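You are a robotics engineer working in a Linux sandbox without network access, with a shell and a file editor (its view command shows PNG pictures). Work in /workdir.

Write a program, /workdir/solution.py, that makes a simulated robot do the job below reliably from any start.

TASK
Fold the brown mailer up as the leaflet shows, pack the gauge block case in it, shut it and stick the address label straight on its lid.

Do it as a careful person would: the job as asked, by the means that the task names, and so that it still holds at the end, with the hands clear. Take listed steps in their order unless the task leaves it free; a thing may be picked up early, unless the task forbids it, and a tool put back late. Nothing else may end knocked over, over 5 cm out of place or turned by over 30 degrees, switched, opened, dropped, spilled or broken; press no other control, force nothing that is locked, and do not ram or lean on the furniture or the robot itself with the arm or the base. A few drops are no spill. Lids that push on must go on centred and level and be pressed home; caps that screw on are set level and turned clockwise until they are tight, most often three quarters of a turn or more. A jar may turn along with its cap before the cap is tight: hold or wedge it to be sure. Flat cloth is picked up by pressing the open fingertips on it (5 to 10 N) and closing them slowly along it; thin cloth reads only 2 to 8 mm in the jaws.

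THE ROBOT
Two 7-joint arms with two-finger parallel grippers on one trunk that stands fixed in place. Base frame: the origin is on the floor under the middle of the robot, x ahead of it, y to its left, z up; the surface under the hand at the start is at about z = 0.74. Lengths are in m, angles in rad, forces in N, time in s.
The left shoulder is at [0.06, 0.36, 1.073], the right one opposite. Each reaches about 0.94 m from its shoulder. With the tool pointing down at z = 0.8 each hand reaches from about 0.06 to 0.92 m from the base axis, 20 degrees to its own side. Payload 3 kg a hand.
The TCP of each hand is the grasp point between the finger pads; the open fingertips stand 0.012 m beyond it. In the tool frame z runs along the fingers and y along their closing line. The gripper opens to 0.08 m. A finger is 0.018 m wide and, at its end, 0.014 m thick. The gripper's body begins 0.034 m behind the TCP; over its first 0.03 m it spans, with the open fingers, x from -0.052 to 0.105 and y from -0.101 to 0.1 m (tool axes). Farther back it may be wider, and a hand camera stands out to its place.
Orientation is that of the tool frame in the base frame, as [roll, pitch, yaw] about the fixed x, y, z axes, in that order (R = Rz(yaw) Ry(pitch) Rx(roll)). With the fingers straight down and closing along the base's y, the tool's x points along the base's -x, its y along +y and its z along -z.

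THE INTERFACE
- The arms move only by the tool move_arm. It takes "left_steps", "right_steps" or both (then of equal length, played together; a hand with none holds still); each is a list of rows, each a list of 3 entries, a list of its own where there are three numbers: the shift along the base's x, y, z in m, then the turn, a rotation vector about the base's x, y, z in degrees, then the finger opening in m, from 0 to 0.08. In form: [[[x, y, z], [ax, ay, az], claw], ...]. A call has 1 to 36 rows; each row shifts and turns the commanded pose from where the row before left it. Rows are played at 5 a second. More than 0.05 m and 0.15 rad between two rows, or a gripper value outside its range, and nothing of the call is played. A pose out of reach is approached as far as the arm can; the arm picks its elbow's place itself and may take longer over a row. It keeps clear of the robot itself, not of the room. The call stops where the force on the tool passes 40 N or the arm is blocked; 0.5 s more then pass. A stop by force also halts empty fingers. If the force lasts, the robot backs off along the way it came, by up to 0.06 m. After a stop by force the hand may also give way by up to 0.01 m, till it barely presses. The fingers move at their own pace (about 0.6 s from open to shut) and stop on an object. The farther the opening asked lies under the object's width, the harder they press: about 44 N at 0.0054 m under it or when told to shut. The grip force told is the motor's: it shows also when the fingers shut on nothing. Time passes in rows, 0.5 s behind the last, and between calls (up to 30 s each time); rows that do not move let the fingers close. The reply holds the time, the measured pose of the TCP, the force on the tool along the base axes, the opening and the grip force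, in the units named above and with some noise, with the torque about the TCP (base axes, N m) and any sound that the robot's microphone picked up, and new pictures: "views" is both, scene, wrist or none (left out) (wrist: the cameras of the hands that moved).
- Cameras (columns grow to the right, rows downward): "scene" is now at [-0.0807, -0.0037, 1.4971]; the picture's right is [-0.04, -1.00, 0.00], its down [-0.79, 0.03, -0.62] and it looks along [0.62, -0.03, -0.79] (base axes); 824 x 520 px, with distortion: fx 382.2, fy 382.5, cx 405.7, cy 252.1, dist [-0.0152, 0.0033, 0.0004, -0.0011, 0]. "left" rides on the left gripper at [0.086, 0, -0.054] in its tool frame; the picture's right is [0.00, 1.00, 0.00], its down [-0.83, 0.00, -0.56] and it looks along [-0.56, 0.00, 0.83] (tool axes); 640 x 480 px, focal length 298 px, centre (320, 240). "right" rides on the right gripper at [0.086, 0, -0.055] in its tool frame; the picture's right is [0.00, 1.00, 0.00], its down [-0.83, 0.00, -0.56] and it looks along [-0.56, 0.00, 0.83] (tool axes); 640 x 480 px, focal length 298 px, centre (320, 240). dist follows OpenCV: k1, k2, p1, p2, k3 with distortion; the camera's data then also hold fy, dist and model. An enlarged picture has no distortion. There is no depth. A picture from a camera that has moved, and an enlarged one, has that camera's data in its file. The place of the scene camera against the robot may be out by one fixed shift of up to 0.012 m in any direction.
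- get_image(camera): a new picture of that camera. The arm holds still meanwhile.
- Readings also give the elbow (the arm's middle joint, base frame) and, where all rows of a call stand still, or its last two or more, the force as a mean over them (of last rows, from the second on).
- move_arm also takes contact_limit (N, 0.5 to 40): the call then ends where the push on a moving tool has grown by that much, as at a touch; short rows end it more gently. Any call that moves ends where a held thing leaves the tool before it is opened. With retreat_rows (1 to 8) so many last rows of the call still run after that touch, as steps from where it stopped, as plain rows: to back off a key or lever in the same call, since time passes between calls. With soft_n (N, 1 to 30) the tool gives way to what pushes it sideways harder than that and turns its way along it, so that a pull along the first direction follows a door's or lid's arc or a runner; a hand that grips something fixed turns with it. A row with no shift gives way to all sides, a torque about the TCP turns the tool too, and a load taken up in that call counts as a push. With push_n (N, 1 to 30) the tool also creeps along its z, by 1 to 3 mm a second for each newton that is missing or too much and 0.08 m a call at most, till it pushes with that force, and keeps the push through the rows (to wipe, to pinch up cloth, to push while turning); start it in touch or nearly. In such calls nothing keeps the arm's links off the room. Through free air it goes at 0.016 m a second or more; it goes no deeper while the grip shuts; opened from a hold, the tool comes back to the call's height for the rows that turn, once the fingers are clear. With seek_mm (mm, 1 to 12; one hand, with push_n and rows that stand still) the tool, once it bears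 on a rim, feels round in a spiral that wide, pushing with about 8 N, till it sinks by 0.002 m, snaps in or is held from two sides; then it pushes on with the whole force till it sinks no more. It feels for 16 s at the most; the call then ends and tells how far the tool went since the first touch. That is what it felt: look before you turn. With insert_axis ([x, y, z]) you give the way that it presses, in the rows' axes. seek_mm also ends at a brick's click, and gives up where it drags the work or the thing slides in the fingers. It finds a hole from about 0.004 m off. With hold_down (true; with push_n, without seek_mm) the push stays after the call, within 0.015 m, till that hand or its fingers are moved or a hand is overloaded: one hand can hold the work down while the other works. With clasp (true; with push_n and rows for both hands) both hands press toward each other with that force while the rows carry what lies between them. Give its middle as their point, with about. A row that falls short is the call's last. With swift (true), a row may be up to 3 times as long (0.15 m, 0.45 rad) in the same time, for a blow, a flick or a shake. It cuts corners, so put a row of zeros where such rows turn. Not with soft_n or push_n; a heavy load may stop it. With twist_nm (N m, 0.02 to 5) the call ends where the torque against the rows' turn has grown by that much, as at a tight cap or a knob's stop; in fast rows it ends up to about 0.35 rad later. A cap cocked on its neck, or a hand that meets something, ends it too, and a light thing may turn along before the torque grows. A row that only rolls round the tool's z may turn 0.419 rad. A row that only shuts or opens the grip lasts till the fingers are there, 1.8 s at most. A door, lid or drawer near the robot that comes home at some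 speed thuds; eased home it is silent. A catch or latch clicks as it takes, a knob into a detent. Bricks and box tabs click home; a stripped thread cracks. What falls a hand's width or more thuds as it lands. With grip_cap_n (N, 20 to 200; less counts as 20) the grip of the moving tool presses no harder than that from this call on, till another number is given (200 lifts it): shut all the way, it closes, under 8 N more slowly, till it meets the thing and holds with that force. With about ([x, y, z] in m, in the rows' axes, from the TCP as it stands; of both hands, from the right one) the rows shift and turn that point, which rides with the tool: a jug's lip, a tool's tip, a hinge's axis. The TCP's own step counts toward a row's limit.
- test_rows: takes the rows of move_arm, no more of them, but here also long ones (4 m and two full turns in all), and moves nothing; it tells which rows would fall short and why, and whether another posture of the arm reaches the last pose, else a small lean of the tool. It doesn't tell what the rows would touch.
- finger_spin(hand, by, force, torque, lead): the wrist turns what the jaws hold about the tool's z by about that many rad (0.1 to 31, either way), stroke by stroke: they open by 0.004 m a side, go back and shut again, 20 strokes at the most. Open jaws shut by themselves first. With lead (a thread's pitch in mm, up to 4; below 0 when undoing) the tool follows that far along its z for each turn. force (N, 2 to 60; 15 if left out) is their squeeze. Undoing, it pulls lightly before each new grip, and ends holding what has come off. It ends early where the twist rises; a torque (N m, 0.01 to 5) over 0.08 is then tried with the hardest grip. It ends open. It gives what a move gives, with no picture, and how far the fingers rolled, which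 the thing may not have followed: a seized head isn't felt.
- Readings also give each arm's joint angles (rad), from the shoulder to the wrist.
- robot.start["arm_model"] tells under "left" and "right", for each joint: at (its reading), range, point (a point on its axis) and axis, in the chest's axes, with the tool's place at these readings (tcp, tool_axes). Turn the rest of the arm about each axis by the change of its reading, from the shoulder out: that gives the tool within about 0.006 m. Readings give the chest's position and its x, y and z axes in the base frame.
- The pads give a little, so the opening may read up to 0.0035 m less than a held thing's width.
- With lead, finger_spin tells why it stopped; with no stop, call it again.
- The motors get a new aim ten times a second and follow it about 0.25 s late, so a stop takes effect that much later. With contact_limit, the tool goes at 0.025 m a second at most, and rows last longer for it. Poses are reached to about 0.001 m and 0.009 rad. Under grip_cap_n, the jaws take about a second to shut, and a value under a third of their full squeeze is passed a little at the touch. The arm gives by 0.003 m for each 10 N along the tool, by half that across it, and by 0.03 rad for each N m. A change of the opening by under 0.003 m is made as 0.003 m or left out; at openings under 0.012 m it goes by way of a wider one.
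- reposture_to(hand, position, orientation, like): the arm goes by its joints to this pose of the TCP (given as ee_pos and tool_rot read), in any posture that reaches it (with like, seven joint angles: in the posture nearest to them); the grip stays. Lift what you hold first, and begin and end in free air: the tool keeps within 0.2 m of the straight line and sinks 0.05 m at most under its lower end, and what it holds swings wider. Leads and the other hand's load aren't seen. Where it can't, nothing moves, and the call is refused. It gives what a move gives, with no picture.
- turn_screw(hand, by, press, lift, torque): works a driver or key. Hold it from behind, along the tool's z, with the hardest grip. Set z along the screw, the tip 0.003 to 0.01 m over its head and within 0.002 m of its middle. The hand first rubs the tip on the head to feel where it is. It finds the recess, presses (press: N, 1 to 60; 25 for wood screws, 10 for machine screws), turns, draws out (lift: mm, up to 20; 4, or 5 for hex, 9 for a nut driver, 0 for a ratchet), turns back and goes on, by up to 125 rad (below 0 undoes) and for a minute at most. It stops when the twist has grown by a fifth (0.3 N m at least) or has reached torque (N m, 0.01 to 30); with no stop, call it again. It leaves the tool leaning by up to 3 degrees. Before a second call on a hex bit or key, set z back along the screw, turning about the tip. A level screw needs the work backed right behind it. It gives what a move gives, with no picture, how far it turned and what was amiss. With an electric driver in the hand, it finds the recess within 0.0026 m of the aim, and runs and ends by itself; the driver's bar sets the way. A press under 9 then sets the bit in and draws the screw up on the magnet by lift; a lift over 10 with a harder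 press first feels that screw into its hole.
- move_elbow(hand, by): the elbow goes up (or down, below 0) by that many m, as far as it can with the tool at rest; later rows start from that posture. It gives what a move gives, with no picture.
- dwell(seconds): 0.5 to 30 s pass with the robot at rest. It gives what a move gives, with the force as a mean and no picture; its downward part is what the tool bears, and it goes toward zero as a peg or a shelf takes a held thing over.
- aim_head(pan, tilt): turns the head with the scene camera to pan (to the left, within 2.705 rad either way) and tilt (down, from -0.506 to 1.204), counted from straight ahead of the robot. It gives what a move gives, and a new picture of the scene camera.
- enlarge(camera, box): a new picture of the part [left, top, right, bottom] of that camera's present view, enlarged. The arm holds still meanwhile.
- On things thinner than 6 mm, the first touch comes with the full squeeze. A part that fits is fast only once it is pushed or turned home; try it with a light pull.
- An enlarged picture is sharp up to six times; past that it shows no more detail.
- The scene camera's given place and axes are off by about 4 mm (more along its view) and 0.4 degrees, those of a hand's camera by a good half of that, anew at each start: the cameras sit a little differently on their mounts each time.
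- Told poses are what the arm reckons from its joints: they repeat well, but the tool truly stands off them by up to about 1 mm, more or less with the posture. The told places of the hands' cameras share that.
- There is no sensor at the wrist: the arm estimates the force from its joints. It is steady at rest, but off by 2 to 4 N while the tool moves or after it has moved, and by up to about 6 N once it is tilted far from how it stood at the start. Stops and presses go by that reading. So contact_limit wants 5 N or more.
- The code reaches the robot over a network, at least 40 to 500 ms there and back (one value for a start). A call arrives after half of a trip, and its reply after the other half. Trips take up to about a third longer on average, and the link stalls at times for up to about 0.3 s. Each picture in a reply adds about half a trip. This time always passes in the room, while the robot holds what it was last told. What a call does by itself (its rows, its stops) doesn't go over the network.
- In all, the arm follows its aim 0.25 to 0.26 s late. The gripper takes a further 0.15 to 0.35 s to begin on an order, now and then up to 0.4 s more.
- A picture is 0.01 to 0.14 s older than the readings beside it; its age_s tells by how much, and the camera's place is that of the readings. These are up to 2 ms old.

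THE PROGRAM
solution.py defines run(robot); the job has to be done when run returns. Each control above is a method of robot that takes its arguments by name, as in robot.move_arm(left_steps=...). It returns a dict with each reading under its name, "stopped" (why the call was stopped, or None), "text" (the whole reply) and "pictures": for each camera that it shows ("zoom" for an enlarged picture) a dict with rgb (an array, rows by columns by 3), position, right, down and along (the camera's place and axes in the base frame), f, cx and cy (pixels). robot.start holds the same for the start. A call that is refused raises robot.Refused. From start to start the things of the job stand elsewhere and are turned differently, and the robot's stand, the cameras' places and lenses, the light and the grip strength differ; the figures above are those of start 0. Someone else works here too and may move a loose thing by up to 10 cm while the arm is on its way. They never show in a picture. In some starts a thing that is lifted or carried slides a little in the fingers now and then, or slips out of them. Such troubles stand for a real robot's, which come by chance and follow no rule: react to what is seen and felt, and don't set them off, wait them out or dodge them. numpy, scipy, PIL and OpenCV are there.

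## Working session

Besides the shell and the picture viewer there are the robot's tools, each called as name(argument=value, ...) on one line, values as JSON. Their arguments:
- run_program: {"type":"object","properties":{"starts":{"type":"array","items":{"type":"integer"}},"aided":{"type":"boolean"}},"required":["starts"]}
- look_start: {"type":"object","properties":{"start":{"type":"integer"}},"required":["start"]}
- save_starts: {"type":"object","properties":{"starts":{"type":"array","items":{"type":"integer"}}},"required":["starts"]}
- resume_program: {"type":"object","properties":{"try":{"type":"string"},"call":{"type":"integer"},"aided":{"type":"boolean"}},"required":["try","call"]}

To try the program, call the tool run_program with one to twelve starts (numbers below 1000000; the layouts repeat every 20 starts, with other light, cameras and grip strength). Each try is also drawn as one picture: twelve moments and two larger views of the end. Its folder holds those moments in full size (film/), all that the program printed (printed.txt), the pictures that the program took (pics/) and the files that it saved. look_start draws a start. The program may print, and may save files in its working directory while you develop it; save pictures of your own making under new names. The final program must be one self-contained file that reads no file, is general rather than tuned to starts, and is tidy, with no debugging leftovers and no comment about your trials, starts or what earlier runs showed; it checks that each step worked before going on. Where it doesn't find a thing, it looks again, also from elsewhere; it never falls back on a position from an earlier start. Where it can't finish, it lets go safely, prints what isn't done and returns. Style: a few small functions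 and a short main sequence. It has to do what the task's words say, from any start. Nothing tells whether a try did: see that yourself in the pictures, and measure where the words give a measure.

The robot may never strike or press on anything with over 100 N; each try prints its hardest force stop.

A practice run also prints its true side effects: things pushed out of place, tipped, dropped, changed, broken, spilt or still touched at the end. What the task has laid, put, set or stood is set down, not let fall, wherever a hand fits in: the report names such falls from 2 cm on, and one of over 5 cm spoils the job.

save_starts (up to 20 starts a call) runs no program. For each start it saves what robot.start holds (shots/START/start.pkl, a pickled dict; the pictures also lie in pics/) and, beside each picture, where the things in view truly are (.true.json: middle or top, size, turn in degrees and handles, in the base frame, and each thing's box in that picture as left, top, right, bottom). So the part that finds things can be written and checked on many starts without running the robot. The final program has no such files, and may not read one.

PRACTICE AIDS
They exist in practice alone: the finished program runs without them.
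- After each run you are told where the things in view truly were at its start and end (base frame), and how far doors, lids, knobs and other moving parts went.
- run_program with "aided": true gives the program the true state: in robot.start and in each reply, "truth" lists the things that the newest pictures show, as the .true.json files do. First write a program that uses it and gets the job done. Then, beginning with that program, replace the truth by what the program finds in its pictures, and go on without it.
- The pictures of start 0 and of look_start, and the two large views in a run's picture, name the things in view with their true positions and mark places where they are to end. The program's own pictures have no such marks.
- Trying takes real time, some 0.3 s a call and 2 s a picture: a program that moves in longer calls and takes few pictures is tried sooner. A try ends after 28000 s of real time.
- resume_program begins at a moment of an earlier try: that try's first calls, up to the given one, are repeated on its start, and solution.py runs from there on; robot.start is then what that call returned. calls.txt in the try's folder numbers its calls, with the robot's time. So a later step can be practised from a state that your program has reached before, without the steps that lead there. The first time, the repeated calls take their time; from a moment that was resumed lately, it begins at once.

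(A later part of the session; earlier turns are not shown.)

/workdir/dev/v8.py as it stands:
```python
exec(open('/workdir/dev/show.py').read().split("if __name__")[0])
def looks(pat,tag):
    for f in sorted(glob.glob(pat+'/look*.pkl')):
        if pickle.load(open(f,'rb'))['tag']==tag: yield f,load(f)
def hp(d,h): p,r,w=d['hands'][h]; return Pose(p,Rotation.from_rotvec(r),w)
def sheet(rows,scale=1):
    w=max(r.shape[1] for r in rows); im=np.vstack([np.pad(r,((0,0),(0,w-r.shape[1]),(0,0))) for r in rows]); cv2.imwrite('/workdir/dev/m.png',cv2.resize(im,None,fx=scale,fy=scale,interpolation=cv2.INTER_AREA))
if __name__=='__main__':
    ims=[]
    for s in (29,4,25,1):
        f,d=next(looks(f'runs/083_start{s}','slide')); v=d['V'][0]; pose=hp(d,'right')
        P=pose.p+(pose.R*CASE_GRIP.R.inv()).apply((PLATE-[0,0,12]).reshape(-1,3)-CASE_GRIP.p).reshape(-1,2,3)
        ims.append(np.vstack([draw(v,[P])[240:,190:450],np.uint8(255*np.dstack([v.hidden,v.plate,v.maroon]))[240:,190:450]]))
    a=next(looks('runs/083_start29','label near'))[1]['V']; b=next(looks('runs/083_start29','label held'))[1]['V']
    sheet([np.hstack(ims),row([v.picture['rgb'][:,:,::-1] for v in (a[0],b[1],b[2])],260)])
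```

```bash
cd /workdir && cat src/50_steps.py src/55_place.py
```

```text
# ---------------------------------------------------------------- folding

SETTING_TIME = 6


def raise_front(job):
    """The left hand lifts the front wall by friction on its edge while the right one holds the blank."""
    holder, hand = job.hands[RIGHT], job.hands[LEFT]
    hold, start = holding(45, 56, tool(0, 0, 27), 80), at_front(106, 0, -24)
    lift = [at_front(*np.add(arc(52.5, np.interp(a, [25, 45, 90], [44, 45, 46]), a), (0, 0.45)), -24) for a in sweep(4, 92, 4)]
    job.prepare({holder: [hold], hand: [start, *lift]}, out=40)
    holder.press(hold, 25, (0, -8))
    table = hand.feel_table(start)
    hand.go(at_front(106, table + 1.3, -24), at_front(101, table + 1.3, -24), at_front(96.5, table + 2, -24), step=1)
    hand.go(*lift)
    hand.go(*lift[-3:-10:-2], at_front(95, 36, -24), at_front(100, 60, -24), step=8)


def crease_front(job, top=156):
    holder, hand = job.hands[RIGHT], job.hands[LEFT]
    hold = holding(55, 88, tool(0, 0, 27), 80)
    push = [at_front(*arc(52.5, 38, a), -30) for a in sweep(job.folds["front"], top, 4)]
    start = push[0].moved(y=-16)
    job.prepare({holder: [hold], hand: [start, *push]}, out=40)
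    holder.press(hold, 20, (0, -3))
    hand.descend(start)
    hand.go(*push, step=10)
    job.link.wait(SETTING_TIME)
    hand.go(*[at_front(*arc(52.5, 38, a), -30) for a in sweep(top - 4, 72, 8)], at_front(70, 80, -30), step=10)


def crack_back(job):
    """Tips the floor up against the held back wall, so that wall and lid stay off the table."""
    holder, hand = job.hands[RIGHT], job.hands[LEFT]
    hold, grip = holding(62, 74, tool(90, 60, 14), 0), on_front(LEFT, job.folds["front"])
    first, tipped = rocked(grip, job.folds["floor"]), partial(rocked, grip.moved(z=-1).opened(0))
    job.prepare({hand: [first.backed(60), first, tipped(0), tipped(42)], holder: [hold]}, out=40)
    hand.pinch(first, 1)
    hand.go(tipped(0), step=4)
    holder.press(hold, 22)
    hand.go(*map(tipped, sweep(2, 42, 2)))
    job.link.wait(4)
    hand.go(*map(tipped, sweep(39, 24, 3)))
    holder.go(hold.moved(18, 26, 45), hold.moved(48, 96, 125), step=20)
    hand.go(*map(tipped, sweep(21, 0, 3)))
    hand.let_go(1.5)


def crease_back(job, top=154):
    holder, hand = job.hands[LEFT], job.hands[RIGHT]
    lift = [under_lid(a) for a in sweep(job.folds["back"] - 6, 98, 3)]
    slide = [behind_back(100, r) for r in sweep(172, 38, 8)]
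    push = [behind_back(a, 38) for a in sweep(103, top, 3)]
    job.prepare({holder: [on_flap(LEFT)], hand: [lift[0].moved(y=4), *lift, *slide, *push]})
    holder.press(on_flap(LEFT), 20)
    hand.descend(lift[0].moved(y=4))
    hand.go(*lift, *slide, *push)
    job.link.wait(SETTING_TIME)
    hand.go(*[behind_back(a, 38) for a in sweep(top - 4, 75, 5)])
    hand.go(hand.here._replace(p=np.array([-15, 120, 55])), hand.here._replace(p=np.array([0, 150, 230])), step=15)


def overbend(hand, pose_at, start, top, rest):
    """Folds a flap well past square, lets the crease set and eases off."""
    hand.reach(pose_at(start))
    hand.go(*map(pose_at, sweep(start, top, 6)[1:]))
    hand.link.wait(SETTING_TIME)
    hand.go(*map(pose_at, sweep(top - 8, rest, 8)))


def fold_ear(job, side, end):
    holder, hand, pose_at = job.hands[-side], job.hands[side], partial(at_ear, side, end)
    start, top = -32 if end > 0 else -48, 154
    hold = on_flap(-side, 120 if job.folds[f"{holder.name} front ear"] > 60 else 160)
    job.prepare({holder: [hold], hand: [pose_at(start).backed(60), *map(pose_at, sweep(start, top, 6))]})
    holder.press(hold, 20)
    overbend(hand, pose_at, start, top, 80)
    hand.go(hand.here.moved(z=70), step=20)


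def roll_side(job, side):
    """Curls the liner, raises the side wall round the ears, rolls the liner over them and seats its tabs."""
    holder, hand, at = job.hands[-side], job.hands[side], partial(at_side, side)
    wall, rim, liner = (job.folds[f"{hand.name} {part}"] for part in ("wall", "rim", "liner"))
    grip, curled = on_front(-side, job.folds["front"]), rim + liner > 70
    if curled:
        roll = [behind_side(side, a) for a in sweep(max(wall - 22, 15), 91, 4)]
        roll += [behind_side(side, 91, w) for w in sweep(80, 48, 8)] + [behind_side(side, 91, 48, a) for a in sweep(28, 0, 2)]
        first = roll[0].backed(60)
    else:
        roll = [at(*arc(88, np.interp(a, [54, 110], [83, 76]), a)) for a in sweep(58, 110, 4)]
        roll += [over_liner(side, a) for a in sweep(60, 115, 5)]
        first = at(200, 0)
    close = [astride_side(side, np.interp(w, [24, 48], [36, roll[-1].p[2]]), w).moved(x=side * (4.7 - w / 2))
             for w in sweep(44, 24, 4) for _ in range(3)]
    job.prepare({holder: [grip.backed(60), grip], hand: [first, *roll, *close]}, out=40)
    holder.pinch(grip, 2)
    if curled:
        hand.reach(roll[0])
    else:
        lift_side(hand)
    job.link.clicks = 0
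    hand.go(*roll)
    hand.go(*close, yielding=True)
    seat_tabs(hand)
    holder.let_go(1.5)


def lift_side(hand):
    """Curls the liner up by friction on its edge, gets a finger under it and lifts the whole flap."""
    at = partial(at_side, hand.side)
    curl = [at(*np.add(arc(141, 49, a), (0, 0.45))) for a in sweep(4, 72, 4)]
    uncurl = [at(*arc(141, np.interp(a, [24, 68], [60, 50]), a)) for a in sweep(64, 24, 8)]
    lift = [at(*np.add(arc(88, np.interp(a, [18, 40], [101, 97]), a), (1, -17))) for a in (*sweep(20, 40, 2), *sweep(44, 60, 4))]
    table = hand.feel_table(at(200, 0))
    hand.go(at(200, table + 1.3), at(195, table + 1.3), at(190.5, table + 1.9), step=1)
    hand.go(*curl, *uncurl, at(198, 14))
    hand.go(at(188, 14), *lift[:11], step=4)
    hand.go(*lift[11:])


def seat_tabs(hand):
    """Squeezes the rolled wall and presses its rim down with the palm until both tabs click into the floor."""
    at, go, link = partial(astride_side, hand.side), partial(hand.go, yielding=True), hand.link
    go(at(24, 24), *[at(24, 16)] * 3, *[at(24, 10)] * 3, step=3)
    free = hand.force()[2]
    for push in (24, 26, 28, 30, 30, 30):
        with suppress(Trouble):
            z = 17
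            for _ in range(4):
                go(at(z, 10), step=1)
                missing = push - (hand.force()[2] - free)
                if missing < 2 or link.clicks >= 2:
                    break
                z -= min(0.25 * missing, 4)
            if link.clicks >= 2:
                break
            go(*[at(z, 0)] * 5, grip_cap_n=20)
            go(*[at(z, 0, twist) for twist in (2, 4, 2, 0, -2, -4, -2, 0)])
            go(at(z - 0.4, 0, 1), at(z - 0.6, 13, 1), at(z - 0.8, 13, 0.5), at(z - 1, 13), at(z - 0.5, 13), at(z, 13))
    go(at(24, 13), step=3, grip_cap_n=200)
    go(*[at(24, 20 if link.clicks >= 2 else 60)] * 3)
    go(hand.here.raised(90), step=15)


def fold_wing(job, side, top=162):
    holder, hand = job.hands[-side], job.hands[side]
    grip = on_tuck(-side, job.shape()["tuck"][..., 1].mean())
    path = [at_wing(side, a) for a in sweep(-24, top, 12)]
    job.prepare({holder: [grip.backed(60), grip], hand: [path[0].backed(60), *path]}, out=70)
    holder.pinch(grip, 2.5)
    overbend(hand, partial(at_wing, side), -24, top, 78)
    hand.go(hand.here.backed(60), hand.here.backed(60).moved(side * 100, 0, 100), step=20)
    holder.let_go(1.5)
    holder.go(holder.here.moved(-side * 100, 0, 30))


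def closing_paths(job):
    """Roughly where the hands go to fold the tuck flap and shut the lid."""
    left, right = job.hands.values()
    return [(right, [over_tuck(0).backed(60), *map(over_tuck, sweep(0, 108, 18))]),
            (left, [behind_lid(0, 5).backed(60), *map(behind_lid, sweep(0, 97, 20))]),
            (right, [before_tuck(2, 66, 5).backed(60), before_tuck(2, 110), before_tuck(63, 112)])]


def fold_tuck(job, top=108):
    """Once this flap is folded the mailer cannot be carried, so it is first put where it can also be shut."""
    hand = job.hands[RIGHT]
    path = [over_tuck(a) for a in (*sweep(0, 39, 3), *sweep(43, top, 4))]
    make_room(job, closing_paths(job), round_feeder(job))
    job.take_up({hand: [path[0].backed(60), *path]})
    hand.reach(path[0].backed(8))
    hand.go(path[0], step=2)
    hand.go(*path)
    job.link.wait(SETTING_TIME)
    hand.go(*map(over_tuck, sweep(top - 8, 64, 8)))


def shut_lid(job, bend=112):
    """The left hand swings the lid down while the right one keeps the tuck flap behind the front wall."""
    (hand, guide), lid, tuck = job.hands.values(), max(job.folds["lid"], 0), job.folds["tuck"]
    home = [behind_lid(a) for a in sweep(75, 102, 1)]
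    if lid > 66 and tuck > 75:
        job.prepare({hand: [behind_lid(lid, 8).backed(60), *home]})
        hand.reach(behind_lid(lid, 8))
    else:
        lid = min(lid, 53)
        angles = sweep(lid + 3, 74, 1.5)
        swing, first = [behind_lid(a) for a in angles], before_tuck(lid + 2, tuck + 3, 5)
        tucking = [before_tuck(min(a - 2, 63), np.interp(a, [68, 74], [bend, 103])) for a in angles]
        job.prepare({hand: [behind_lid(lid, 5).backed(60), *swing, *home], guide: [first.backed(60), *tucking]})
        hand.reach(behind_lid(lid, 5))
        guide.reach(first)
        job.link.play({hand: swing[:1], guide: [before_tuck(lid + 2, a) for a in sweep(tuck + 3, bend, 4)]})
        job.link.play({hand: swing, guide: tucking})
        guide.go(guide.here.moved(0, -30, 20), step=10)
    hand.go(*home)
    job.link.wait(SETTING_TIME)
    hand.go(*map(behind_lid, sweep(99, 70, 3)), behind_lid(70, 10))
# ---------------------------------------------------------------- making room

def thinned(path, count=12):
    return [path[int(round(i))] for i in np.linspace(0, len(path) - 1, min(count, len(path)))]


def handiness(hand, path, clearance):
    """How easily the hand follows a path in the base frame and how clear of things it stays (1 is ample)."""
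    path = thinned(path)
    gap = clearance(underside(hand_parts(path)), [0, 0, 0])
    return min(hand.postures([Frame().place], [path[0].raised(HOVER), *path], 1)[1][0], 1, 0.3 + gap / 35)


def handiest(options, clearance):
    """The best of these (hand, path), and its handiness."""
    merits = [handiness(*option, clearance) for option in options]
    return *options[np.argmax(merits)], max(merits)


def route(job, points, goal):
    """Frames by which the mailer, with these points, gets to the goal without brushing anything or tipping off."""
    first, last = job.box.place, goal.copy()
    last[2] = first[2] + (last[2] - first[2] + 180) % 360 - 180
    spots = (first[:2] + last[:2]) / 2 + grid(sweep(-120, 120, 20), sweep(-140, 140, 20))
    routes = np.array([[first, [*spot, np.interp(early, [0, 1], [first[2], end])],
                        [*spot, np.interp(late, [0, 1], [first[2], end])], [*last[:2], end]]
                       for spot in spots for early, late in ((0, 0), (0, 0.5), (0, 1), (0.5, 0.5), (0.5, 1), (1, 1))
                       for end in (last[2], last[2] - 360 * np.sign(last[2] - first[2])) if abs(end - first[2]) < 225])
    legs, clearance, gaps = np.diff(routes, axis=1), job.room.clearance(job.loose()), []
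    for share in sweep(0.07, 1, 0.07):
        places = routes[:, :3] + share * legs
        middles = places[..., :2] + 50 * np.moveaxis(heading(places[..., 2] + 90)[:2], 0, -1)
        footing = np.minimum(job.room.footing(places), job.room.footing(middles)) - 35
        gaps.append(np.minimum(clearance(points, places), 2 * footing))
    cost = (np.minimum(np.concatenate(gaps, 1) - 25, 0) ** 2).mean(1) + np.linalg.norm(legs, axis=2).sum(1) / 10
    best = routes[cost.argmin()]
    return [Frame(*a + share * (b - a)) for a, b in zip(best, best[1:]) if np.any(a != b)
            for share in sweep(0, 1, 1 / np.max(np.abs(b - a) / [8, 8, 2.5]))[1:]]


def in_nook(nook, camera, gap=0):
    """The shut fingers at table level in an inner corner of the flat blank's outline."""
    half = np.abs(tool(camera).as_matrix()[:2, :2]) @ [FINGER_WIDTH / 2, FINGER_THICKNESS]
    return tip_at((*nook + np.sign(nook) * (half + gap), 0), tool(camera))


def cage(job, frames):
    """The best paths for two hands that hold the flat blank by opposite corners through these frames, and their merit."""
    clearance, best = job.room.clearance(job.loose()), (None, -np.inf)
    for far, side, order in product(((134.3, 54.3), (73, 197.8)), HANDS, (1, -1)):
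        nooks = np.array([(-134.3, -54.3), far])[::order] * [side, 1]
        if min(frame.R.apply([*nooks[0] - nooks[1], 0])[1] for frame in frames) < 60:
            continue
        picks = [handiest([(hand, [frames[0].pose(in_nook(nook, camera, 8)),
                                   *[frame.pose(in_nook(nook, camera, 1)) for frame in frames],
                                   frames[-1].pose(in_nook(nook, camera, 5))]) for camera in range(0, 360, 45)], clearance)
                 for hand, nook in zip(job.hands.values(), nooks)]
        best = max(best, ({hand: path for hand, path, _ in picks}, min(pick[2] for pick in picks)), key=lambda pair: pair[1])
    return best


def first_stretch(job, frames):
    """The hands' paths along as many frames as they manage in one go, if they can also go on from there, and the last frame."""
    frames, picks = [job.box, *frames], []
    for count in sorted({sum(abs(frame.yaw - job.box.yaw) < swing for frame in frames) for swing in (95, 75, 55, 35, 20)})[::-1]:
        paths, merit = cage(job, frames[:count])
        if count < len(frames) and merit > 0.3:
            merit = min(merit, cage(job, frames[count - 1:count + 9])[1])
        picks.append((merit, paths, frames[count - 1]))
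        if merit > 0.45:
            break
    merit, paths, last = max(picks, key=lambda pick: pick[0])
    if merit < 0.15:
        raise Trouble("there is no room to shift the blank")
    return paths, last


def slide_blank(job, frames):
    paths, last = first_stretch(job, frames)
    for hand, path in paths.items():
        hand.prepare(Frame(), thinned(path))
    job.approach(hand, path[0])
    for hand, path in paths.items():
        table = max(hand.feel_table(path[0]), 0)
        paths[hand] = [pose.moved(z=table + 1.2) for pose in path]
        hand.go(paths[hand][0], step=1)
    job.link.play({hand: path[1:2] for hand, path in paths.items()}, 2)
    job.link.play({hand: path[1:] for hand, path in paths.items()})
    job.box = last


CARRYING_TRAY = Pose(np.array([-35, -53, 40.0]), tool(180, 0, 20), 30)


def carry_tray(job, frames):
    """The left hand takes the mailer along by its front wall."""
    hand, grip = job.hands[LEFT], rocked(CARRYING_TRAY, job.folds["floor"])
    grip = job.box.pose(grip.moved(y=-40 * heading(job.folds["front"])[0]))
    path = [frame.pose(CARRYING_TRAY.moved(z=6).opened(0)) for frame in (job.box, *frames)]
    job.hands[RIGHT].park()
    hand.prepare(Frame(), [grip, *thinned(path)])
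    job.approach(hand, grip.backed(60))
    hand.pinch(grip, 0)
    hand.go(*path, step=15)
    hand.go(hand.here.moved(z=-5.5), step=2)
    hand.let_go(0)
    job.box = frames[-1]


def better_site(job, paths, keep_off):
    """A place for the mailer where these (hand, path) are easier and clearer of things, if that is called for."""
    points = underside([part for _, path in paths for part in hand_parts(thinned(path, 40))] + job.mailer().slabs)
    paths = [(hand, thinned(path)) for hand, path in paths]
    room, tray_room = job.room.clearance(job.loose()), job.room.clearance(keep_off)

    def ease(places):
        return np.min([hand.postures(places, [path[0].raised(HOVER), *path], 1)[1] for hand, path in paths], 0).clip(-1, 1)

    def merit(places, ease):
        gap = np.minimum(room(points, places), tray_room(underside(job.mailer().slabs), places))
        askew = np.abs((places[:, 2] + 270) % 360 - 180)
        novelty = [np.abs((places - place) / [50, 50, 16]).max(1) - 0.5 for place in job.shunned]
        footing = np.minimum(job.room.behind_edge(places) - 45, job.room.left - places[:, 1] - 130)
        return np.min([ease, 0.3 + np.minimum(gap, 25) / 35, footing / 30, (38 - askew) / 20, *novelty], 0)

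    def sites(fineness):
        return grid(job.room.edge + np.linspace(65, 305, 5 * fineness), np.linspace(-240, 160, 5 * fineness),
                    np.linspace(-114, -66, 3 * fineness))

    here = job.box.place[None]
    now = merit(here, ease(here))[0]
    if now > 0.55:
        return None
    places = sites(5)
    bother = np.abs(places - [*here[0, :2], -90]) @ [3e-4, 3e-4, 2e-3]
    likely = np.argsort(bother - merit(places, ndimage.zoom(ease(sites(1)).reshape(5, 5, 3), 5, order=1).ravel()))[:120:4]
    places, merits = places[likely], merit(places[likely], ease(places[likely]))
    best = np.argmax(merits - bother[likely])
    return places[best] if merits[best] > now + 0.12 else None


def make_room(job, paths, keep_off=()):
    """Moves the mailer to where these hand paths have room, if it can be moved as it is."""
    flat = max(job.folds.values()) < 15
    tray = 60 < job.folds["front"] < 110 and max(job.folds["lid"], job.folds["tuck"]) < 15
    for _ in range(9):
        goal = better_site(job, paths, keep_off) if flat or tray else None
        if goal is None:
            return
        points = underside(job.mailer().slabs + ([] if flat else hand_parts([CARRYING_TRAY])))
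        (slide_blank if flat else carry_tray)(job, route(job, points, goal))
        job.look()
```

```bash
cd /workdir && cat src/60_pack.py src/70_main.py; cat dev/overlay.py
```

```text
# ---------------------------------------------------------------- packing and labelling

CASE_GRIP, CARRYING_HEIGHT = tip_at((35, 0, 1), tool(0, 0, 20.5)), 128
LABEL_SPOT = np.array([19, 0, 0])
SLANTED = Rotation.from_euler("xyz", (34.6, -18.3, -11.5), degrees=True)


def carrying(middle, R=Rotation.identity(), opening=0):
    """The hand with the gripped case's middle at this point."""
    return Pose(np.array(middle) + R.apply(CASE_GRIP.p), R * CASE_GRIP.R, opening)


INTO_TRAY = [carrying(spot, SLANTED) for spot in ((0, -62, 125), (0, -10, 105), (-1, 3, 60), (-2, 4, 44))]


def case_grip(job, case):
    """The right hand's best way from gripping the case by one end, round the lid, to the front of the tray, and its merit."""
    (x, y, _), options = job.box.local(case.origin), []
    for half_turn, front in product((0, 180), (-110, -160)):
        spots = job.box.point([(np.clip(x, -220, 220), min(y, front), 0), (0, -130, 0)])[:, :2]
        yaws = np.interp([0, 0.8, 1], [0, 1], (np.array([case.yaw + half_turn, job.box.yaw]) + 290) % 360 - 290)
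        first, corner, last = np.c_[[case.origin[:2], *spots], yaws]
        places = [*np.linspace(first, corner, 5), *np.linspace(corner, last, 4)[1:]]
        way = [Frame(*place).pose(carrying((0, 0, CARRYING_HEIGHT))) for place in places]
        options.append((job.hands[RIGHT], [Frame(*first).pose(carrying((0, 0, 12), opening=80)), *way]))
    return handiest(options, round_case(job))


def round_case(job):
    return job.room.clearance(job.loose()[1:] + list(map(job.box.point, job.mailer().slabs)))


def case_drags(job, clearance):
    """Straight ways across the table, shortest first, that end where the hand fits round the case."""
    shifts = grid(sweep(-280, 280, 35), sweep(-280, 280, 35), sweep(-60, 60, 30))
    shifts = shifts[np.argsort(np.linalg.norm(shifts, axis=1))][1:]
    ways = job.case.place + sweep(0, 1, 0.125)[:, None] * shifts[:, None]
    gaps, hand = clearance(underside([CASE]), ways), underside(hand_parts([carrying((0, 0, 12), opening=80)]))
    passable = (gaps >= np.minimum(gaps[:, :1], 15) - 2).all(1) & (job.room.footing(ways[:, -1]) > 70)
    return ways[passable & (np.maximum(*[clearance(hand, ways[:, -1] + [0, 0, yaw]) for yaw in (0, 180)]) > 14)]


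def free_case(job):
    """Drags the case by its top to where there is room to grip it."""
    clearance, hand, best = round_case(job), job.hands[RIGHT], (0.25, None)
    ways = case_drags(job, clearance)
    for way in thinned(ways, 70):
        merit = case_grip(job, Frame(*way[-1]))[2]
        if merit > best[0]:
            _, path, ease = handiest([(hand, [Frame(*place).pose(tip_at((0, 0, 24), tool(camera), opening)) for place in way])
                                      for camera, opening in ((90, 80), (270, 80), (0, 24), (180, 24))], clearance)
            best = max(best, (min(merit, ease + 0.15), path), key=lambda pick: pick[0])
        if best[0] > 0.65:
            break
    path = best[1]
    if path is None:
        raise Trouble("there is no room to shift the case")
    hand.prepare(Frame(), path)
    hand.descend(path[0].backed(60))
    job.recognise(GAUGE_CASE, job.case, hand)
    hand.press(path[0], 11)
    hand.go(*[pose.moved(z=hand.here.p[2] - pose.p[2]) for pose in path[1:]], step=5)
    hand.rise()


def grip_slide(view, hand):
    """How far the case has slid along itself in the fingers; it is then hidden in the view."""
    pose, ends = hand.measured(), block(51, 23, -67.5, 67.5)[..., [2, 0, 1]] + [0, 0, 12]

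    def predict(slide):
        corners = turn("y", slide[2]).apply(np.r_[CASE, ends].reshape(-1, 3) - [35, 0, 12]) + [35 + slide[0], slide[3], slide[1]]
        return [list(view.project(pose.p + (pose.R * CASE_GRIP.R.inv()).apply(corners - CASE_GRIP.p)).reshape(2, 4, 2, 2))]

    slide, share = match([view], predict, np.zeros(4), [6, 3, 5, 1], (30, 14, 6), lambda view: view.light - 1.5 * view.warm)
    if share < 0.35 or np.abs(slide / [14, 8, 9, 5]).max() > 1:
        raise Trouble("the case has slid in the fingers")
    view.hidden = np.maximum(view.hidden, cv2.dilate(view.cover(predict(slide)[0]), np.ones((15, 15))))
    return slide[0]


def take_case(job):
    """Gets the right hand round the case; gives the way from there to the front of the tray."""
    for enough in (0.55, 0.45, 0.35, 0.3):
        job.case = job.locate(GAUGE_CASE)
        hand, path, merit = case_grip(job, job.case)
        if merit > enough:
            break
        free_case(job)
    else:
        raise Trouble("there is no room to grip the case")
    hand.prepare(Frame(), path + [job.box.pose(pose) for pose in INTO_TRAY])
    hand.descend(path[0].backed(60))
    job.recognise(GAUGE_CASE, job.case, hand)
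    hand.reach(path[0])
    return path


def pack_case(job):
    """Lowers the case slantwise, so that the hand fits in beside the lid, and lets go once it is on the floor."""
    right = job.hands[RIGHT]
    make_room(job, [(right, [carrying((0, -130, CARRYING_HEIGHT)), *INTO_TRAY]), *closing_paths(job)],
              [job.case.point(block(330, 220, 0, 200)), *round_feeder(job)])
    path = take_case(job)
    right.jaws(0, 3)
    if not 45 < right.measured().opening < 56:
        raise Trouble("the case is not between the fingers")
    try:
        right.go(path[1], step=15)
        grip_slide(job.view(right.name), right)
        right.go(*path[2:], job.box.pose(INTO_TRAY[0]), step=20)
        view = job.view(right.name)
        along = grip_slide(view, right)
        job.confirm(view)
        inward = [job.box.pose(pose.moved(x=-along)) for pose in INTO_TRAY]
        right.go(*inward[:2], step=20)
        right.go(inward[2], step=5)
        right.go(inward[3], step=2)
    except Trouble:
        put_back(job, path)
        raise
    right.jaws(58, 4)
    right.go(inward[1].opened(58), job.box.pose(carrying((0, -100, 160), SLANTED, 58)), step=10)


def put_back(job, path):
    """Sets the case down where it came from, if the right hand still has it."""
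    hand = job.hands[RIGHT]
    if 45 < hand.measured().opening < 56:
        way = [*map(job.box.pose, INTO_TRAY[1::-1]), *path[:0:-1]]
        nearest = np.argmin([np.linalg.norm(pose.p - hand.aim.p) for pose in way])
        hand.go(*[pose.moved(z=25) for pose in way[nearest:]], step=20)
        hand.go(path[0].opened(0).moved(z=30), step=10)
        hand.go(path[0].opened(0).moved(z=1), step=3, contact_limit=15)


def case_in_tray(job):
    """Where the case lies on the mailer's floor; None if it is not there."""
    with suppress(Trouble):
        case = find_near(GAUGE_CASE, [job.zoom(job.box.point([0, 0, 30]), 120)], job.box.place)
        if np.all(np.abs(job.box.local(case.point(CASE))[..., :2]) < [88, 60]):
            return Frame(*job.box.local(case.origin)[:2])


def case_centred(job):
    case = case_in_tray(job)
    return case and abs(case.origin[0]) < 4.5


def centre_case(job):
    """Makes way for the lid's wings: one finger draws the case toward the other, which is outside a side wall."""
    case, hand = case_in_tray(job), job.hands[RIGHT]
    if not case or abs(case.origin[0]) < 4:
        return
    (off, y, _), side = case.origin, -np.sign(case.origin[0])

    def astride(wall, opening):
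        return holding(side * (wall - opening / 2), y - 4, tool(270, 270, 33), opening, CARD + 24)

    job.prepare({hand: [astride(93, 80).backed(90), astride(93, 80)]})
    hand.reach(astride(93, 80).backed(8))
    hand.go(astride(89.5, 80).moved(z=4), step=1)
    hand.press(astride(89.5, 80), 15)
    for opening in sweep(80, 78.5 - abs(off), 4)[1:]:
        hand.go(*[hand.here.moved(x=side * (hand.aim.opening - opening) / 2).opened(opening)] * 3)
    hand.go(hand.here.moved(z=8), step=2)
    hand.jaws(80)
    hand.go(hand.here.backed(90), step=15)


def on_label(y, z, pitch, camera_side, opening=0, edge=0):
    """The fingertips (or a spot edge mm above them) over the label's middle line, pointing along it and down by pitch."""
    return tip_at((0, y, z), tool(mirror(camera_side, 0), 270, 90 - pitch), opening, (0, -camera_side * edge))


def round_feeder(job):
    """The room that a hand needs at the label."""
    parts = hand_parts([job.label.pose(on_label(y, 75, 46, LEFT)) for y in (-60, -28)])
    return [part for part in parts if part[:, 2].min() < 65]


def taking(side, pitch):
    """From high above to the label's free end, and up again with it."""
    way = ((-58, 115, 30), (-58, 83, 30), (-28, 75, 30), (-28, 90, 0), (-34, 135, 0))
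    return [on_label(20, 252, 46, side, 30), *[on_label(y, z, pitch, side, w) for y, z, w in way], on_label(20, 252, 46, side)]


def laying(side):
    """The ways to roll the label onto the lid, to bring the upper finger down on it, and to peel the lower one off."""
    lower = ((-11, 135, 48), (-11, 106, 48), (-11, 99, 48), (-18, 84, 48), (-22, 73, 48), (-23, 66, 48), (-19.5, 68, 62), (-16, 69, 75))
    return ([on_label(*spot, side) for spot in lower],
            [on_label(-16 - 0.41 * w, 69, 75 + 0.68 * w, side, w, -w / 2) for w in sweep(4, 44, 4)],
            [on_label(22, LID_TOP - 5.5, 105, side, w, w / 2 + FINGER_THICKNESS) for w in sweep(44, 80, 4)])


def label_spot(job):
    return Frame(*job.box.point(LABEL_SPOT)[:2], job.box.yaw)


def label_grip(job):
    """The handiest hand for taking and laying the label, the side of its camera and its pitch at the feeder."""
    clearance, picks = job.room.clearance([]), []
    for hand, side, pitch in product(job.hands.values(), HANDS, (46, 54)):
        merit = min(handiness(hand, list(map(frame.pose, path)), clearance)
                    for frame, path in ((job.label, taking(side, pitch)), (label_spot(job), sum(laying(side), []))))
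        picks.append((min(merit, 0.7) - pitch / 80, hand, side, pitch))
    return max(picks, key=lambda pick: pick[0])[1:]


def take_label(job, hand, take):
    """Pinches the label's free end and peels the rest off the feeder."""
    hand.prepare(job.label, take)
    hand.go(take[1])
    job.recognise(WAITING_LABEL, job.label, hand)
    hand.go(take[2], step=15)
    hand.go(take[3], step=5)
    hand.jaws(12, 3)
    hand.jaws(0, 3)
    hand.laden = True
    hand.go(*take[4:6], step=4)
    hand.go(take[6], step=20)


def lay_label(job, hand, side):
    """Lays the label's far end on the lid and lowers the rest; one finger then holds it down while the other peels off."""
    other, (lower, spread, peel) = job.hands[-hand.side], laying(side)
    other.park()
    hand.prepare(label_spot(job), [*lower, peel[-1]])
    job.watch(other)
    hand.go(lower[0], step=15)
    job.confirm(job.view(other.name))
    hand.go(lower[1], step=15)
    hand.go(*lower[2:], step=3)
    hand.laden = False
    hand.go(*spread, spread[-1], yielding=True)
    hand.go(peel[0], step=1.5, yielding=True)
    hand.go(*peel, peel[-1], peel[-1].moved(y=-2, z=12), yielding=True)


def stick_label(job):
    if not any(hand.laden for hand in job.hands.values()):
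        job.label = job.locate(WAITING_LABEL, job.label.place[:2] + grid(*[sweep(-132, 132, 12)] * 2))
        hand, side, pitch = label_grip(job)
        take_label(job, hand, taking(side, pitch))
        job.lay_label = partial(lay_label, job, hand, side)
    job.lay_label()


def label_on_lid(job):
    """Where the label lies on the lid; None if it is not there."""
    with suppress(Trouble):
        return find_near(STUCK_LABEL, [job.zoom(job.box.point([0, 0, LID_TOP]), 110)], label_spot(job).place)


def label_straight(job):
    label = label_on_lid(job)
    return label and abs(label.yaw - job.box.yaw) < 6 and np.all(np.abs(job.box.local(label.point(LABEL))[..., :2]) < [80, 56])


def press_label(job):
    hand, middle = job.hands[RIGHT], job.box.local((label_on_lid(job) or label_spot(job)).origin)
    dabs = [tip_at((x, y, LID_TOP - 4 - 0.05 * (52.5 - y)), tool(0)) for x, y in middle[:2] + grid([-19, 0, 19], [27, 9, -9, -27])]
    job.prepare({hand: dabs})
    hand.descend(dabs[0].moved(z=16))
    hand.go(*[dab.moved(z=z) for dab in dabs for z in (15, 9, 4, 0, 0, 0, 15)], step=15)


# ---------------------------------------------------------------- the job

Step = namedtuple("Step", "words action folds slack check", defaults=({}, 0, lambda job: True))
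STEPS = [
    Step("raise the front wall", raise_front, {"front": 46}, 20),
    Step("crease the front wall", crease_front, {"front": 89, "left front ear": -22, "right front ear": -22}, 12),
    Step("raise the back wall", crack_back, {"floor": 0, "back": 19}, 6),
    Step("crease the back wall", crease_back, {"floor": 0, "back": 88, "left back ear": -15, "right back ear": -15}, 12),
    *[Step(f"fold the {HANDS[side]} {name} ear", partial(fold_ear, side=side, end=end), {f"{HANDS[side]} {name} ear": 89}, 15)
      for side in (RIGHT, LEFT) for name, end in (("back", 1), ("front", -1))],
    *[Step(f"roll the {name} wall", partial(roll_side, side=side), {f"{name} wall": 90, f"{name} rim": 85, f"{name} liner": 95}, 10)
      for side, name in HANDS.items()],
    *[Step(f"fold the {HANDS[side]} wing", partial(fold_wing, side=side), {f"{HANDS[side]} wing": 92}, 10) for side in (RIGHT, LEFT)],
    Step("pack the case", pack_case, check=case_in_tray),
    Step("centre the case", centre_case, check=case_centred),
    Step("fold the tuck flap", fold_tuck, {"lid": 0, "tuck": 63}, 12),
    Step("shut the lid", shut_lid, {"lid": 90, "tuck": 84}, 6),
    Step("stick the label on", stick_label, check=label_on_lid),
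    Step("press the label down", press_label, {"lid": 90}, 6, label_straight),
]


def withdraw(job):
    """Lets go of the card and takes the hands away, the one that was at work first."""
    for hand in sorted(job.hands.values(), key=lambda hand: hand is not job.link.mover) * 2:
        with suppress(Trouble):
            if hand.aim.p[2] < HOVER - 5:
                hand.go(hand.here.moved(z=3), step=2, yielding=True)
                hand.jaws(0 if hand.laden else max(hand.aim.opening, 60), 3, yielding=True, grip_cap_n=200)
                hand.go(hand.here.backed(50), step=10, yielding=True)
            hand.park()


def went_through(job, words, action):
    """Whether the action ran to its end; if not, the hands are taken away."""
    try:
        action(job)
        return True
    except Trouble as trouble:
        print(f"Trying to {words}: {trouble}")
        if isinstance(trouble, OutOfReach):
            job.shunned.append(job.box.place)
        withdraw(job)
        return False


def attempt(job, step):
    """Does a step and looks whether it worked; if not, does it again."""
    job.shunned.clear()
    for _ in range(5):
        went_through(job, step.words, step.action)
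        if not any(went_through(job, "find the mailer", partial(Job.look, expected=step.folds)) for _ in range(2)):
            raise Trouble("the mailer is not to be seen")
        if all(job.folds[name] > angle - step.slack for name, angle in step.folds.items() if angle > 0) and step.check(job):
            return
    raise Trouble(f"every try to {step.words} failed")


def get_ready(job):
    for pan, tilt in ((0, 0.88), (0.12, 0.82), (-0.12, 0.82), (0, 0.94)):
        with suppress(Trouble):
            return job.survey(pan, tilt)
    raise Trouble("the mailer, the case and the label are not all to be seen")


def run(robot):
    job, remaining = Job(robot), list(STEPS)
    try:
        get_ready(job)
        while remaining:
            attempt(job, remaining[0])
            remaining.pop(0)
        print("The mailer is folded, packed, shut and labelled.")
    except Trouble as trouble:
        print(f"Stopping, because {trouble}. Not done: {', '.join(step.words for step in remaining)}.")
    withdraw(job)

# ======== development overlay
import builtins, pickle, base64, traceback
np.set_printoptions(precision=1,suppress=True,linewidth=220)
_LOG=open('log.txt','w')
def log(*a):
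    _LOG.write(' '.join(f'{x:.2f}' if isinstance(x,float) else str(x) for x in a)+'\n'); _LOG.flush()
def print(*a): log("PRINT",*[str(x)[:110] for x in a])
NAMES={'front':'front wall','back':'back wall','lid':'lid','tuck':'tuck flap'}
for _n in('left','right'):
    NAMES.update({f'{_n} back ear':f'{_n} back ear',f'{_n} front ear':f'{_n} front ear',f'{_n} wall':f'{_n} outer wall',f'{_n} rim':f'{_n} wall top',f'{_n} liner':f'{_n} inner wall',f'{_n} wing':f'{_n} lid wing'})
def short(n): return ''.join(w[0] for w in NAMES[n].split()).upper()
TRUTH={}; DEV=dict(use_truth=False,n=0,verbose=False,save=True,fresh=set())
def tframe(name):
    t=TRUTH[name]; return np.array([t['centre'][0]*1e3,t['centre'][1]*1e3,t['yaw']])
def tfolds(): return {k:TRUTH['brown mailer '+v]['now'] for k,v in NAMES.items() if 'brown mailer '+v in TRUTH}
def fstr(f,keys=None): return ' '.join(f'{short(k)}={f[k]:.0f}' for k in (keys or NAMES) if k in f and (keys or abs(f[k])>1.5))
def place(F): return np.r_[F.origin[:2],F.yaw]
def dpl(a,b,m=360): d=a-b; d[2]=(d[2]+m/2)%m-m/2; return d
def note(st):
    DEV['fresh']={t['name'] for t in st.get('truth') or []}
    for t in st.get('truth') or []:
        if sum(u['name']==t['name'] for u in st['truth'])>1 or t['name']=='setting ring': continue
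        o=TRUTH.get(t['name'])
        if o and 'centre' in t and not t['name'].startswith('brown mailer') and np.linalg.norm(np.subtract(o['centre'],t['centre']))>.004 and t['name'] not in DEV.get('held',()):
            log(f"@{st['clock']} MOVED",t['name'],o['centre'],o.get('yaw'),'->',t['centre'],t.get('yaw'),t.get('tilt'),st['left_ee_pos'],st['right_ee_pos'])
        if o and t['name']=='brown mailer' and np.linalg.norm(np.subtract(o['centre'],t['centre']))>.008 and min(st[h+'_ee_pos'][2] for h in('left','right'))>.81:
            log(f"@{st['clock']} BOX JUMP",o['centre'],o['yaw'],'->',t['centre'],t['yaw'],st['left_ee_pos'],st['right_ee_pos'])
        TRUTH[t['name']]=t
_call=Link.call
def call(self,control,**a):
    st=_call(self,control,**a); note(st)
    for l in st.get('text','').split('\n'):
        if l and not l.startswith(('clock','left_','right_','chest','head','left joints','right joints','stopped: None','taken','stops so far','truth')) and 'times; it has' not in l: log(f"@{st['clock']} >>",l.replace('approached as far as the arm can','').replace('; the commanded pose is now the measured one','').replace('the force on the tool passed its limit','force').split('(the readings')[0][:130])
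    if control=='move_arm':
        for h in self.hands.values():
            f=np.linalg.norm(h.reading('contact_force'))
            if f>DEV.get('fmax',(0,))[0]: DEV['fmax']=(round(float(f)),h.name,f"@{st['clock']}")
        if DEV['verbose']: log(f"  @{st['clock']}",*[x for h in self.hands.values() if h.name+'_steps' in a for x in(h.name[0],h.frame.local(h.measured().p),'f',h.force(),'w',round(h.measured().opening,1))],fstr(tfolds(),DEV.get('show')),tframe('brown mailer') if TRUTH else '')
    return st
Link.call=call
_postures=Hand.postures
def postures(self,*a):
    q,e=_postures(self,*a); DEV['ease']=e[0]; return q,e
Hand.postures=postures
_site=better_site
def better_site(job,*a):
    r=_site(job,*a)
    if r is not None and DEV.get('sites'): log('   site',DEV.get('step'),job.box.place,'->',r,*DEV.pop('merits',()))
    return r
_prepare=Hand.prepare
def prepare(self,frame,path,out=0):
    try: _prepare(self,frame,path,out)
    finally:
        if DEV.get('ease',1)<0.3: log('   ease',DEV.get('step'),self.name,float(DEV['ease']),len(path))
Hand.prepare=prepare
_feel=Hand.feel_table
def feel(self,pose):
    r=_feel(self,pose)
    if abs(r-0.3)>0.8: log('   table',self.name,float(r),self.force())
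    return r
Hand.feel_table=feel
def save_views(job,views,tag,**more):
    if not DEV['save']: return
    DEV['n']+=1
    pickle.dump(dict(tag=tag,views=[(v.camera,{**v.picture,'rgb':cv2.imencode('.png',v.picture['rgb'])[1]},cv2.imencode('.png',np.uint8(v.hidden))[1]) for v in views],errors=job.errors,box=place(job.box),folds=dict(job.folds),truth=dict(TRUTH),tfolds=tfolds(),fresh=DEV['fresh'],clock=job.link.state['clock'],**more),open(f"look{DEV['n']:02d}.pkl",'wb'))
def save_state(job):
    pickle.dump(dict(errors=job.errors,folds=job.folds,frames={k:place(getattr(job,k)) for k in('box','case','label')},room=(job.room.edge,job.room.slant,cv2.imencode('.png',np.uint8(job.room.heights/10))[1].tobytes(),job.room.left),openings={s:h.aim.opening for s,h in job.hands.items()}),open(f"state_{job.link.state['clock']}.pkl",'wb'))
def resume(robot):
    DEV['which'],blob=STATES[min(STATES,key=lambda t:abs(t-robot.start['clock']))]
    d=pickle.loads(base64.b64decode(blob)); robot.start.setdefault('arm_model',d['arm_model']); job=Job(robot); note(robot.start)
    job.errors.update(d['errors']); job.folds=d['folds']
    for k,v in d['frames'].items(): setattr(job,k,Frame(*v))
    job.room=Room.__new__(Room); job.room.left=(*d['room'],job.label.origin[1]+65)[3]; job.room.edge,job.room.slant=d['room'][:2]; job.room.heights=10.*cv2.imdecode(np.frombuffer(d['room'][2],np.uint8),0)
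    for h in job.hands.values():
        h.frame=job.box
        if h.aim.opening<6: h.aim=h.aim.opened(0)
    job.scene=job.view('scene'); return job
def snap(job,tag,centre=(0,0,40),r=130,hands=()):
    save_views(job,[job.zoom(job.box.point(centre),r),*[job.view(h) for h in hands]],tag,hands=hands_of(job))
def step(words): return next(s for s in STEPS if words in s.words)
_cal=Job.calibrate
def calibrate(self,views):
    save_views(self,[self.scene,*views],'calibrate'); _cal(self,views)
    log('calibrated',*[np.round(e,2).tolist() for e in self.errors.values()],'box err',dpl(place(self.box),tframe('brown mailer')) if TRUTH else '')
Job.calibrate=calibrate
_views=Job.views
def views(self):
    v=_views(self); DEV['views']=v; return v
Job.views=views
_look=Job.look
_fit=fit_mailer
def fit_mailer(views,place,folds,expected):
    r=_fit(views,place,folds,expected); DEV['share']=float(r[2])
    if r[2]<.55:
        log('   low share',*r[::2],fstr(r[1]))
        if TRUTH and DEV['use_truth'] and TRUTH['brown mailer']['centre'][2]<.76: return tframe('brown mailer'),{**r[1],**tfolds()},1
    return r
def look(self,expected={}):
    changed=expected
    before=dict(self.folds); b0=place(self.box); DEV['views']=None
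    try: r=_look(self,changed)
    finally:
        if DEV['views']: save_views(self,DEV['views'],DEV.get('step',''),changed=dict(changed),before=before,box0=b0)
    keys=[k for k in changed if k in NAMES]
    if TRUTH:
        tf=tfolds(); e=dpl(place(self.box),tframe('brown mailer')); bad=[k for k in tf if abs(self.folds[k]-tf[k])>7 and 'rim' not in k and 'liner' not in k]
        msg=f"@{self.link.state['clock']} {DEV.get('step','')}: {fstr(tf,keys) if keys else 'moved'}",'err',e,*[f'{short(k)}{tf[k]:.0f}{self.folds[k]-tf[k]:+.0f}' for k in bad],*([DEV['share']] if DEV['share']<.7 else []),'F',DEV.pop('fmax',(0,))[0]
        if keys or bad or np.abs(e).max()>2.5 or 'label' in msg[0] or 'case' in msg[0]: log(*msg)
        if DEV['use_truth'] and (bad or np.abs(e).max()>4): log('   OVERRIDE'); self.box=Frame(*tframe('brown mailer')); self.folds.update(tf)
    else: log(f"@{self.link.state['clock']} {DEV.get('step','')}:",place(self.box),fstr(self.folds,keys) if keys else 'moved',DEV['share'],'F',DEV.pop('fmax',(0,))[0])
    save_state(self); return r
Job.look=look
_locate=Job.locate
def locate(self,thing,*a):
    F=_locate(self,thing,*a); log('located',thing.name,place(F),'err',dpl(place(F),tframe(thing.name),180) if thing.name in TRUTH else ''); return F
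Job.locate=locate
_handiest=handiest
def handiest(options,clearance):
    r=_handiest(options,clearance)
    if DEV.get('step','')[:4] in('stic',) and r[2]<.4: log('   handiest',r[0].name,[i for i,o in enumerate(options) if o[1] is r[1]],float(r[2]))
    return r
_cage=cage
def cage(job,frames):
    r=_cage(job,frames); return r
def steps(job,todo):
    for s in todo:
        DEV['step']=s.words.replace('the ',''); DEV['held']={'pack':['gauge block case'],'stic':['address label']}.get(s.words[:4],[])
        try:
            attempt(job,s)
        except Trouble as e: log('GAVE UP',s.words,e); return 1
        except Exception: log(f"@{job.link.state['clock']} FAILED",DEV['step'],fstr(tfolds()),traceback.format_exc(-3)); return 1
_withdraw=withdraw
def withdraw(job):
    log('   at',*[f'{f.name}:{f.lineno}' for f in traceback.extract_tb(__import__('sys').exc_info()[2])[1:-2]],fstr(tfolds()),tframe('brown mailer') if TRUTH else '',*[x for h in job.hands.values() for x in (job.box.local(h.measured().p),h.force())]); _withdraw(job)
def hands_of(job): return {h.name:(h.measured().p,h.measured().R.as_rotvec(),h.measured().opening) for h in job.hands.values()}
def inhand(job,tag,hand):
    t=TRUTH.get('address label'); m=hand.measured()
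    if t: log('   ',tag,hand.name,m.R.inv().apply(to_mm(t['centre'])-m.p),t.get('yaw'),round(hand.frame.yaw),t.get('tilt'),'w',m.opening)
_recognise=Job.recognise
def recognise(self,thing,frame,hand):
    _view=Job.view; V=[]; Job.view=lambda s,c:(V.append(_view(s,c)),V[-1])[1]
    try: _recognise(self,thing,frame,hand)
    finally: Job.view=_view; save_views(self,V,'recognise '+thing.name,frame=frame.place)
Job.recognise=recognise
_lol=label_on_lid
def label_on_lid(job):
    _zoom=Job.zoom; V=[]; Job.zoom=lambda s,*a:(V.append(_zoom(s,*a)),V[-1])[1]
    try: F=_lol(job)
    finally: Job.zoom=_zoom
    save_views(job,V,'label on lid')
    log('   label on lid',F and (job.box.local(F.origin)[:2],round(F.yaw-job.box.yaw,1))); END(job); return F
_free=free_case
def free_case(job):
    _free(job); log('   dragged')
_confirm=Job.confirm
def confirm(self,view):
    save_views(self,[view],'confirm '+DEV.get('step',''),hands=hands_of(self))
    for h in self.hands.values():
        if h.laden: inhand(self,'label',h)
    m=outline_match(view,map(self.box.point,self.shape().values()))
    if m<.7: log('   confirm',DEV.get('step'),float(m))
    _confirm(self,view)
Job.confirm=confirm
_slide=grip_slide
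def grip_slide(view,hand):
    job=DEV['job']; save_views(job,[view],'slide',hands=hands_of(job)); t=TRUTH.get('gauge block case'); m=hand.measured()
    try: r=_slide(view,hand)
    except Trouble: r=None; raise
    finally: log('   slide',r,'true',t and (m.R*CASE_GRIP.R.inv()).inv().apply(to_mm(t['centre'])-m.p)+CASE_GRIP.p,t and t['tilt'])
    return r
_init=Job.__init__
def init(self,robot): _init(self,robot); DEV['job']=self; note(robot.start)
Job.__init__=init
def END(job):
    if not TRUTH: return
    B=Frame(*tframe('brown mailer'))
    log('END',*[x for n in('address label','gauge block case') for x in (n[:5],B.local(to_mm(TRUTH[n]['centre'])),dpl(tframe(n),B.place,180)[2],TRUTH[n].get('tilt'))],fstr(tfolds(),['lid','tuck','front','back']))
```

```bash
cd /workdir && cat dev/v15.py dev/ed.py; cat dev/fake.py; ls runs | tail -30; df -h /workdir | tail -1; free -m
```

```text
exec(open("/workdir/dev/v8.py").read().split("\nif __name__")[0])
E=[]
for run in sorted(glob.glob('/workdir/runs/090*')+glob.glob('/workdir/runs/088*')):
    for k,(f,d) in enumerate(looks(run,'slide')):
        view=d['V'][0]; pose=hp(d,'right'); T=d['truth']['gauge block case']
        true=(pose.R*CASE_GRIP.R.inv()).inv().apply(to_mm(T['centre'])-pose.p)+CASE_GRIP.p
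        class H: measured=staticmethod(lambda:pose)
        S=list(map(Frame(*d['box']).point,mailer_shape(d['folds']).values())); m0=outline_match(view,S)
        try: E.append(grip_slide(view,H)-true[0])
        except Trouble: print('trouble',run[-2:],true.round(1)); continue
        if Frame(*d['box']).local(pose.p)[2]>140 and abs(Frame(*d['box']).local(pose.p)[0])<50 or run[-2:]=='80' or k%2: print(run[-2:],'%.2f>%.2f'%(m0,outline_match(view,S)),end='  ')
print(np.round(E,1).tolist())
def sub(f,a,b,n=1):
    f='/workdir/'+f; s=open(f).read(); assert a in s,(f,a); open(f,'w').write(s.replace(a,b) if n==0 else s.replace(a,b,n))
def cut(f,a,b,new):
    f='/workdir/'+f; s=open(f).read(); i=s.index(a); j=s.index(b,i) if b else len(s); open(f,'w').write(s[:i]+new+s[j:])
"""Kinematic stand-in for the robot, to catch programming errors and check sites offline."""
import sys,os,pickle,time; sys.path.insert(0,'/workdir/dev'); os.chdir('/tmp')
from layouts import truth
import glob
for f in sorted(glob.glob('/workdir/src/*.py')): exec(open(f).read().replace('    return places[best] if','    DEV["merits"]=np.round([now,merits[best]],2).tolist()\n    if merits[best]<.5: log("   tight",DEV["step"],*DEV["merits"])\n    return places[best] if'))
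exec(open('/workdir/dev/overlay.py').read()); log=builtins.print; DEV['save']=False; DEV['sites']=1
class Fake:
    class Refused(Exception): pass
    def __init__(s,n): s.start=pickle.load(open(f'/workdir/shots/{n}/start.pkl','rb')); s.st=dict(s.start,text='',clock=0); s.rows=0
    def move_arm(s,**a):
        for h in('left','right'):
            for d,r,w in a.get(h+'_steps',[]):
                assert np.linalg.norm(d)<.05 and np.linalg.norm(np.radians(r))<.15 and 0<=w<=.08,(d,r,w)
                s.st[h+'_ee_pos']=np.add(s.st[h+'_ee_pos'],d); s.st[h+'_tool_rot']=(Rotation.from_rotvec(r,degrees=True)*Rotation.from_euler('xyz',s.st[h+'_tool_rot'])).as_euler('xyz')
                s.st[h+'_gripper_width']=max(w,.05 if DEV.get('step')=='pack case' and h=='right' else .002); s.rows+=1
        return s.st
    def reposture_to(s,hand,position,orientation,like): s.st.update({hand+'_ee_pos':position,hand+'_tool_rot':orientation,hand+'_joint angles':like}); return s.st
    def dwell(s,seconds): return s.st
Hand.press=lambda self,pose,*a:self.descend(pose)
Job.look=lambda self,expected={}:(self.folds.update(expected),self.stand_back())
Job.follow=lambda *a:0; label_on_lid=lambda j:None; grip_slide=lambda *a:0; Job.recognise=lambda *a:0; find_near=lambda t,v,p,r=0:Frame(*p); STEPS[:]=[s._replace(check=lambda j:True) for s in STEPS]; Job.extra=lambda *a:0; Job.view=lambda *a:0; Job.confirm=lambda *a:0
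Hand.feel_table=lambda s,p:(s.descend(p),0)[1]
Job.locate=lambda self,thing,*a:self.case if thing is GAUGE_CASE else self.label
_fc=free_case
def free_case(job):
    P=[]; _p=Hand.prepare; Hand.prepare=lambda s,f,path,out=0:(P.extend(path),_p(s,f,path)); t=time.time(); _fc(job); Hand.prepare=_p
    d=P[-1].p-P[0].p; a=(P[-1].R*P[0].R.inv()).as_rotvec(degrees=True)[2]; log('   drag',d,round(a),'w',P[0].opening,'ease %.2f'%DEV['ease'],'cpu %.0f'%(time.time()-t)); job.case=Frame(*job.case.origin[:2]+d[:2],job.case.yaw+a)
def setup(n):
    T=truth(n); job=Job(Fake(n)); fr=lambda k:np.array([T[k]['centre'][0]*1e3,T[k]['centre'][1]*1e3,T[k]['yaw']])
    job.box,job.case,job.label=[Frame(*fr(k)) for k in('brown mailer','gauge block case','address label')]
    V=[View(c,job.link.state['pictures'][c],job.errors) for c in job.errors]; _cal(job,V)
    for f in sorted(glob.glob('/workdir/runs/0[89]*/look01.pkl'))[::-1]:
        if int(f.split('start')[1].split('/')[0])%20==n%20 and os.path.exists(f.replace('look01','look05')):
            d=pickle.load(open(f,'rb'))
            if d['tag']!='calibrate': continue
            c,p,_=d['views'][0]; job.errors.update(pickle.load(open(f.replace('look01','look05'),'rb'))['errors']); V=[View(c,{**p,'rgb':cv2.imdecode(p['rgb'],1)},job.errors)]; break
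    else: builtins.print('no survey for',n)
    job.room=Room(V[0],[*map(job.box.point,job.mailer().slabs),*job.loose()]); return job
if __name__=='__main__':
    for n in map(int,sys.argv[1:]):
        t0=time.time(); job=setup(n); print('=====',n,'edge',job.room.edge,place(job.box))
        steps(job,STEPS)
        log('rows',job.link.robot.rows,'cpu',time.time()-t0)
085_start51
085_start53
085_start59
086_start43
087_start43
088_start61
088_start62
088_start67
088_start69
088_start71
088_start72
088_start73
088_start74
088_start75
088_start76
088_start78
088_start79
089_start61
090_start80
090_start82
090_start84
090_start85
090_start86
090_start87
090_start88
090_start90
090_start91
090_start93
090_start97
090_start98
/dev/vda        252G  7.0G   75G   9% /
               total        used        free      shared  buff/cache   available
Mem:            3984         361        2445          13        1418        3622
Swap:              0           0           0
```

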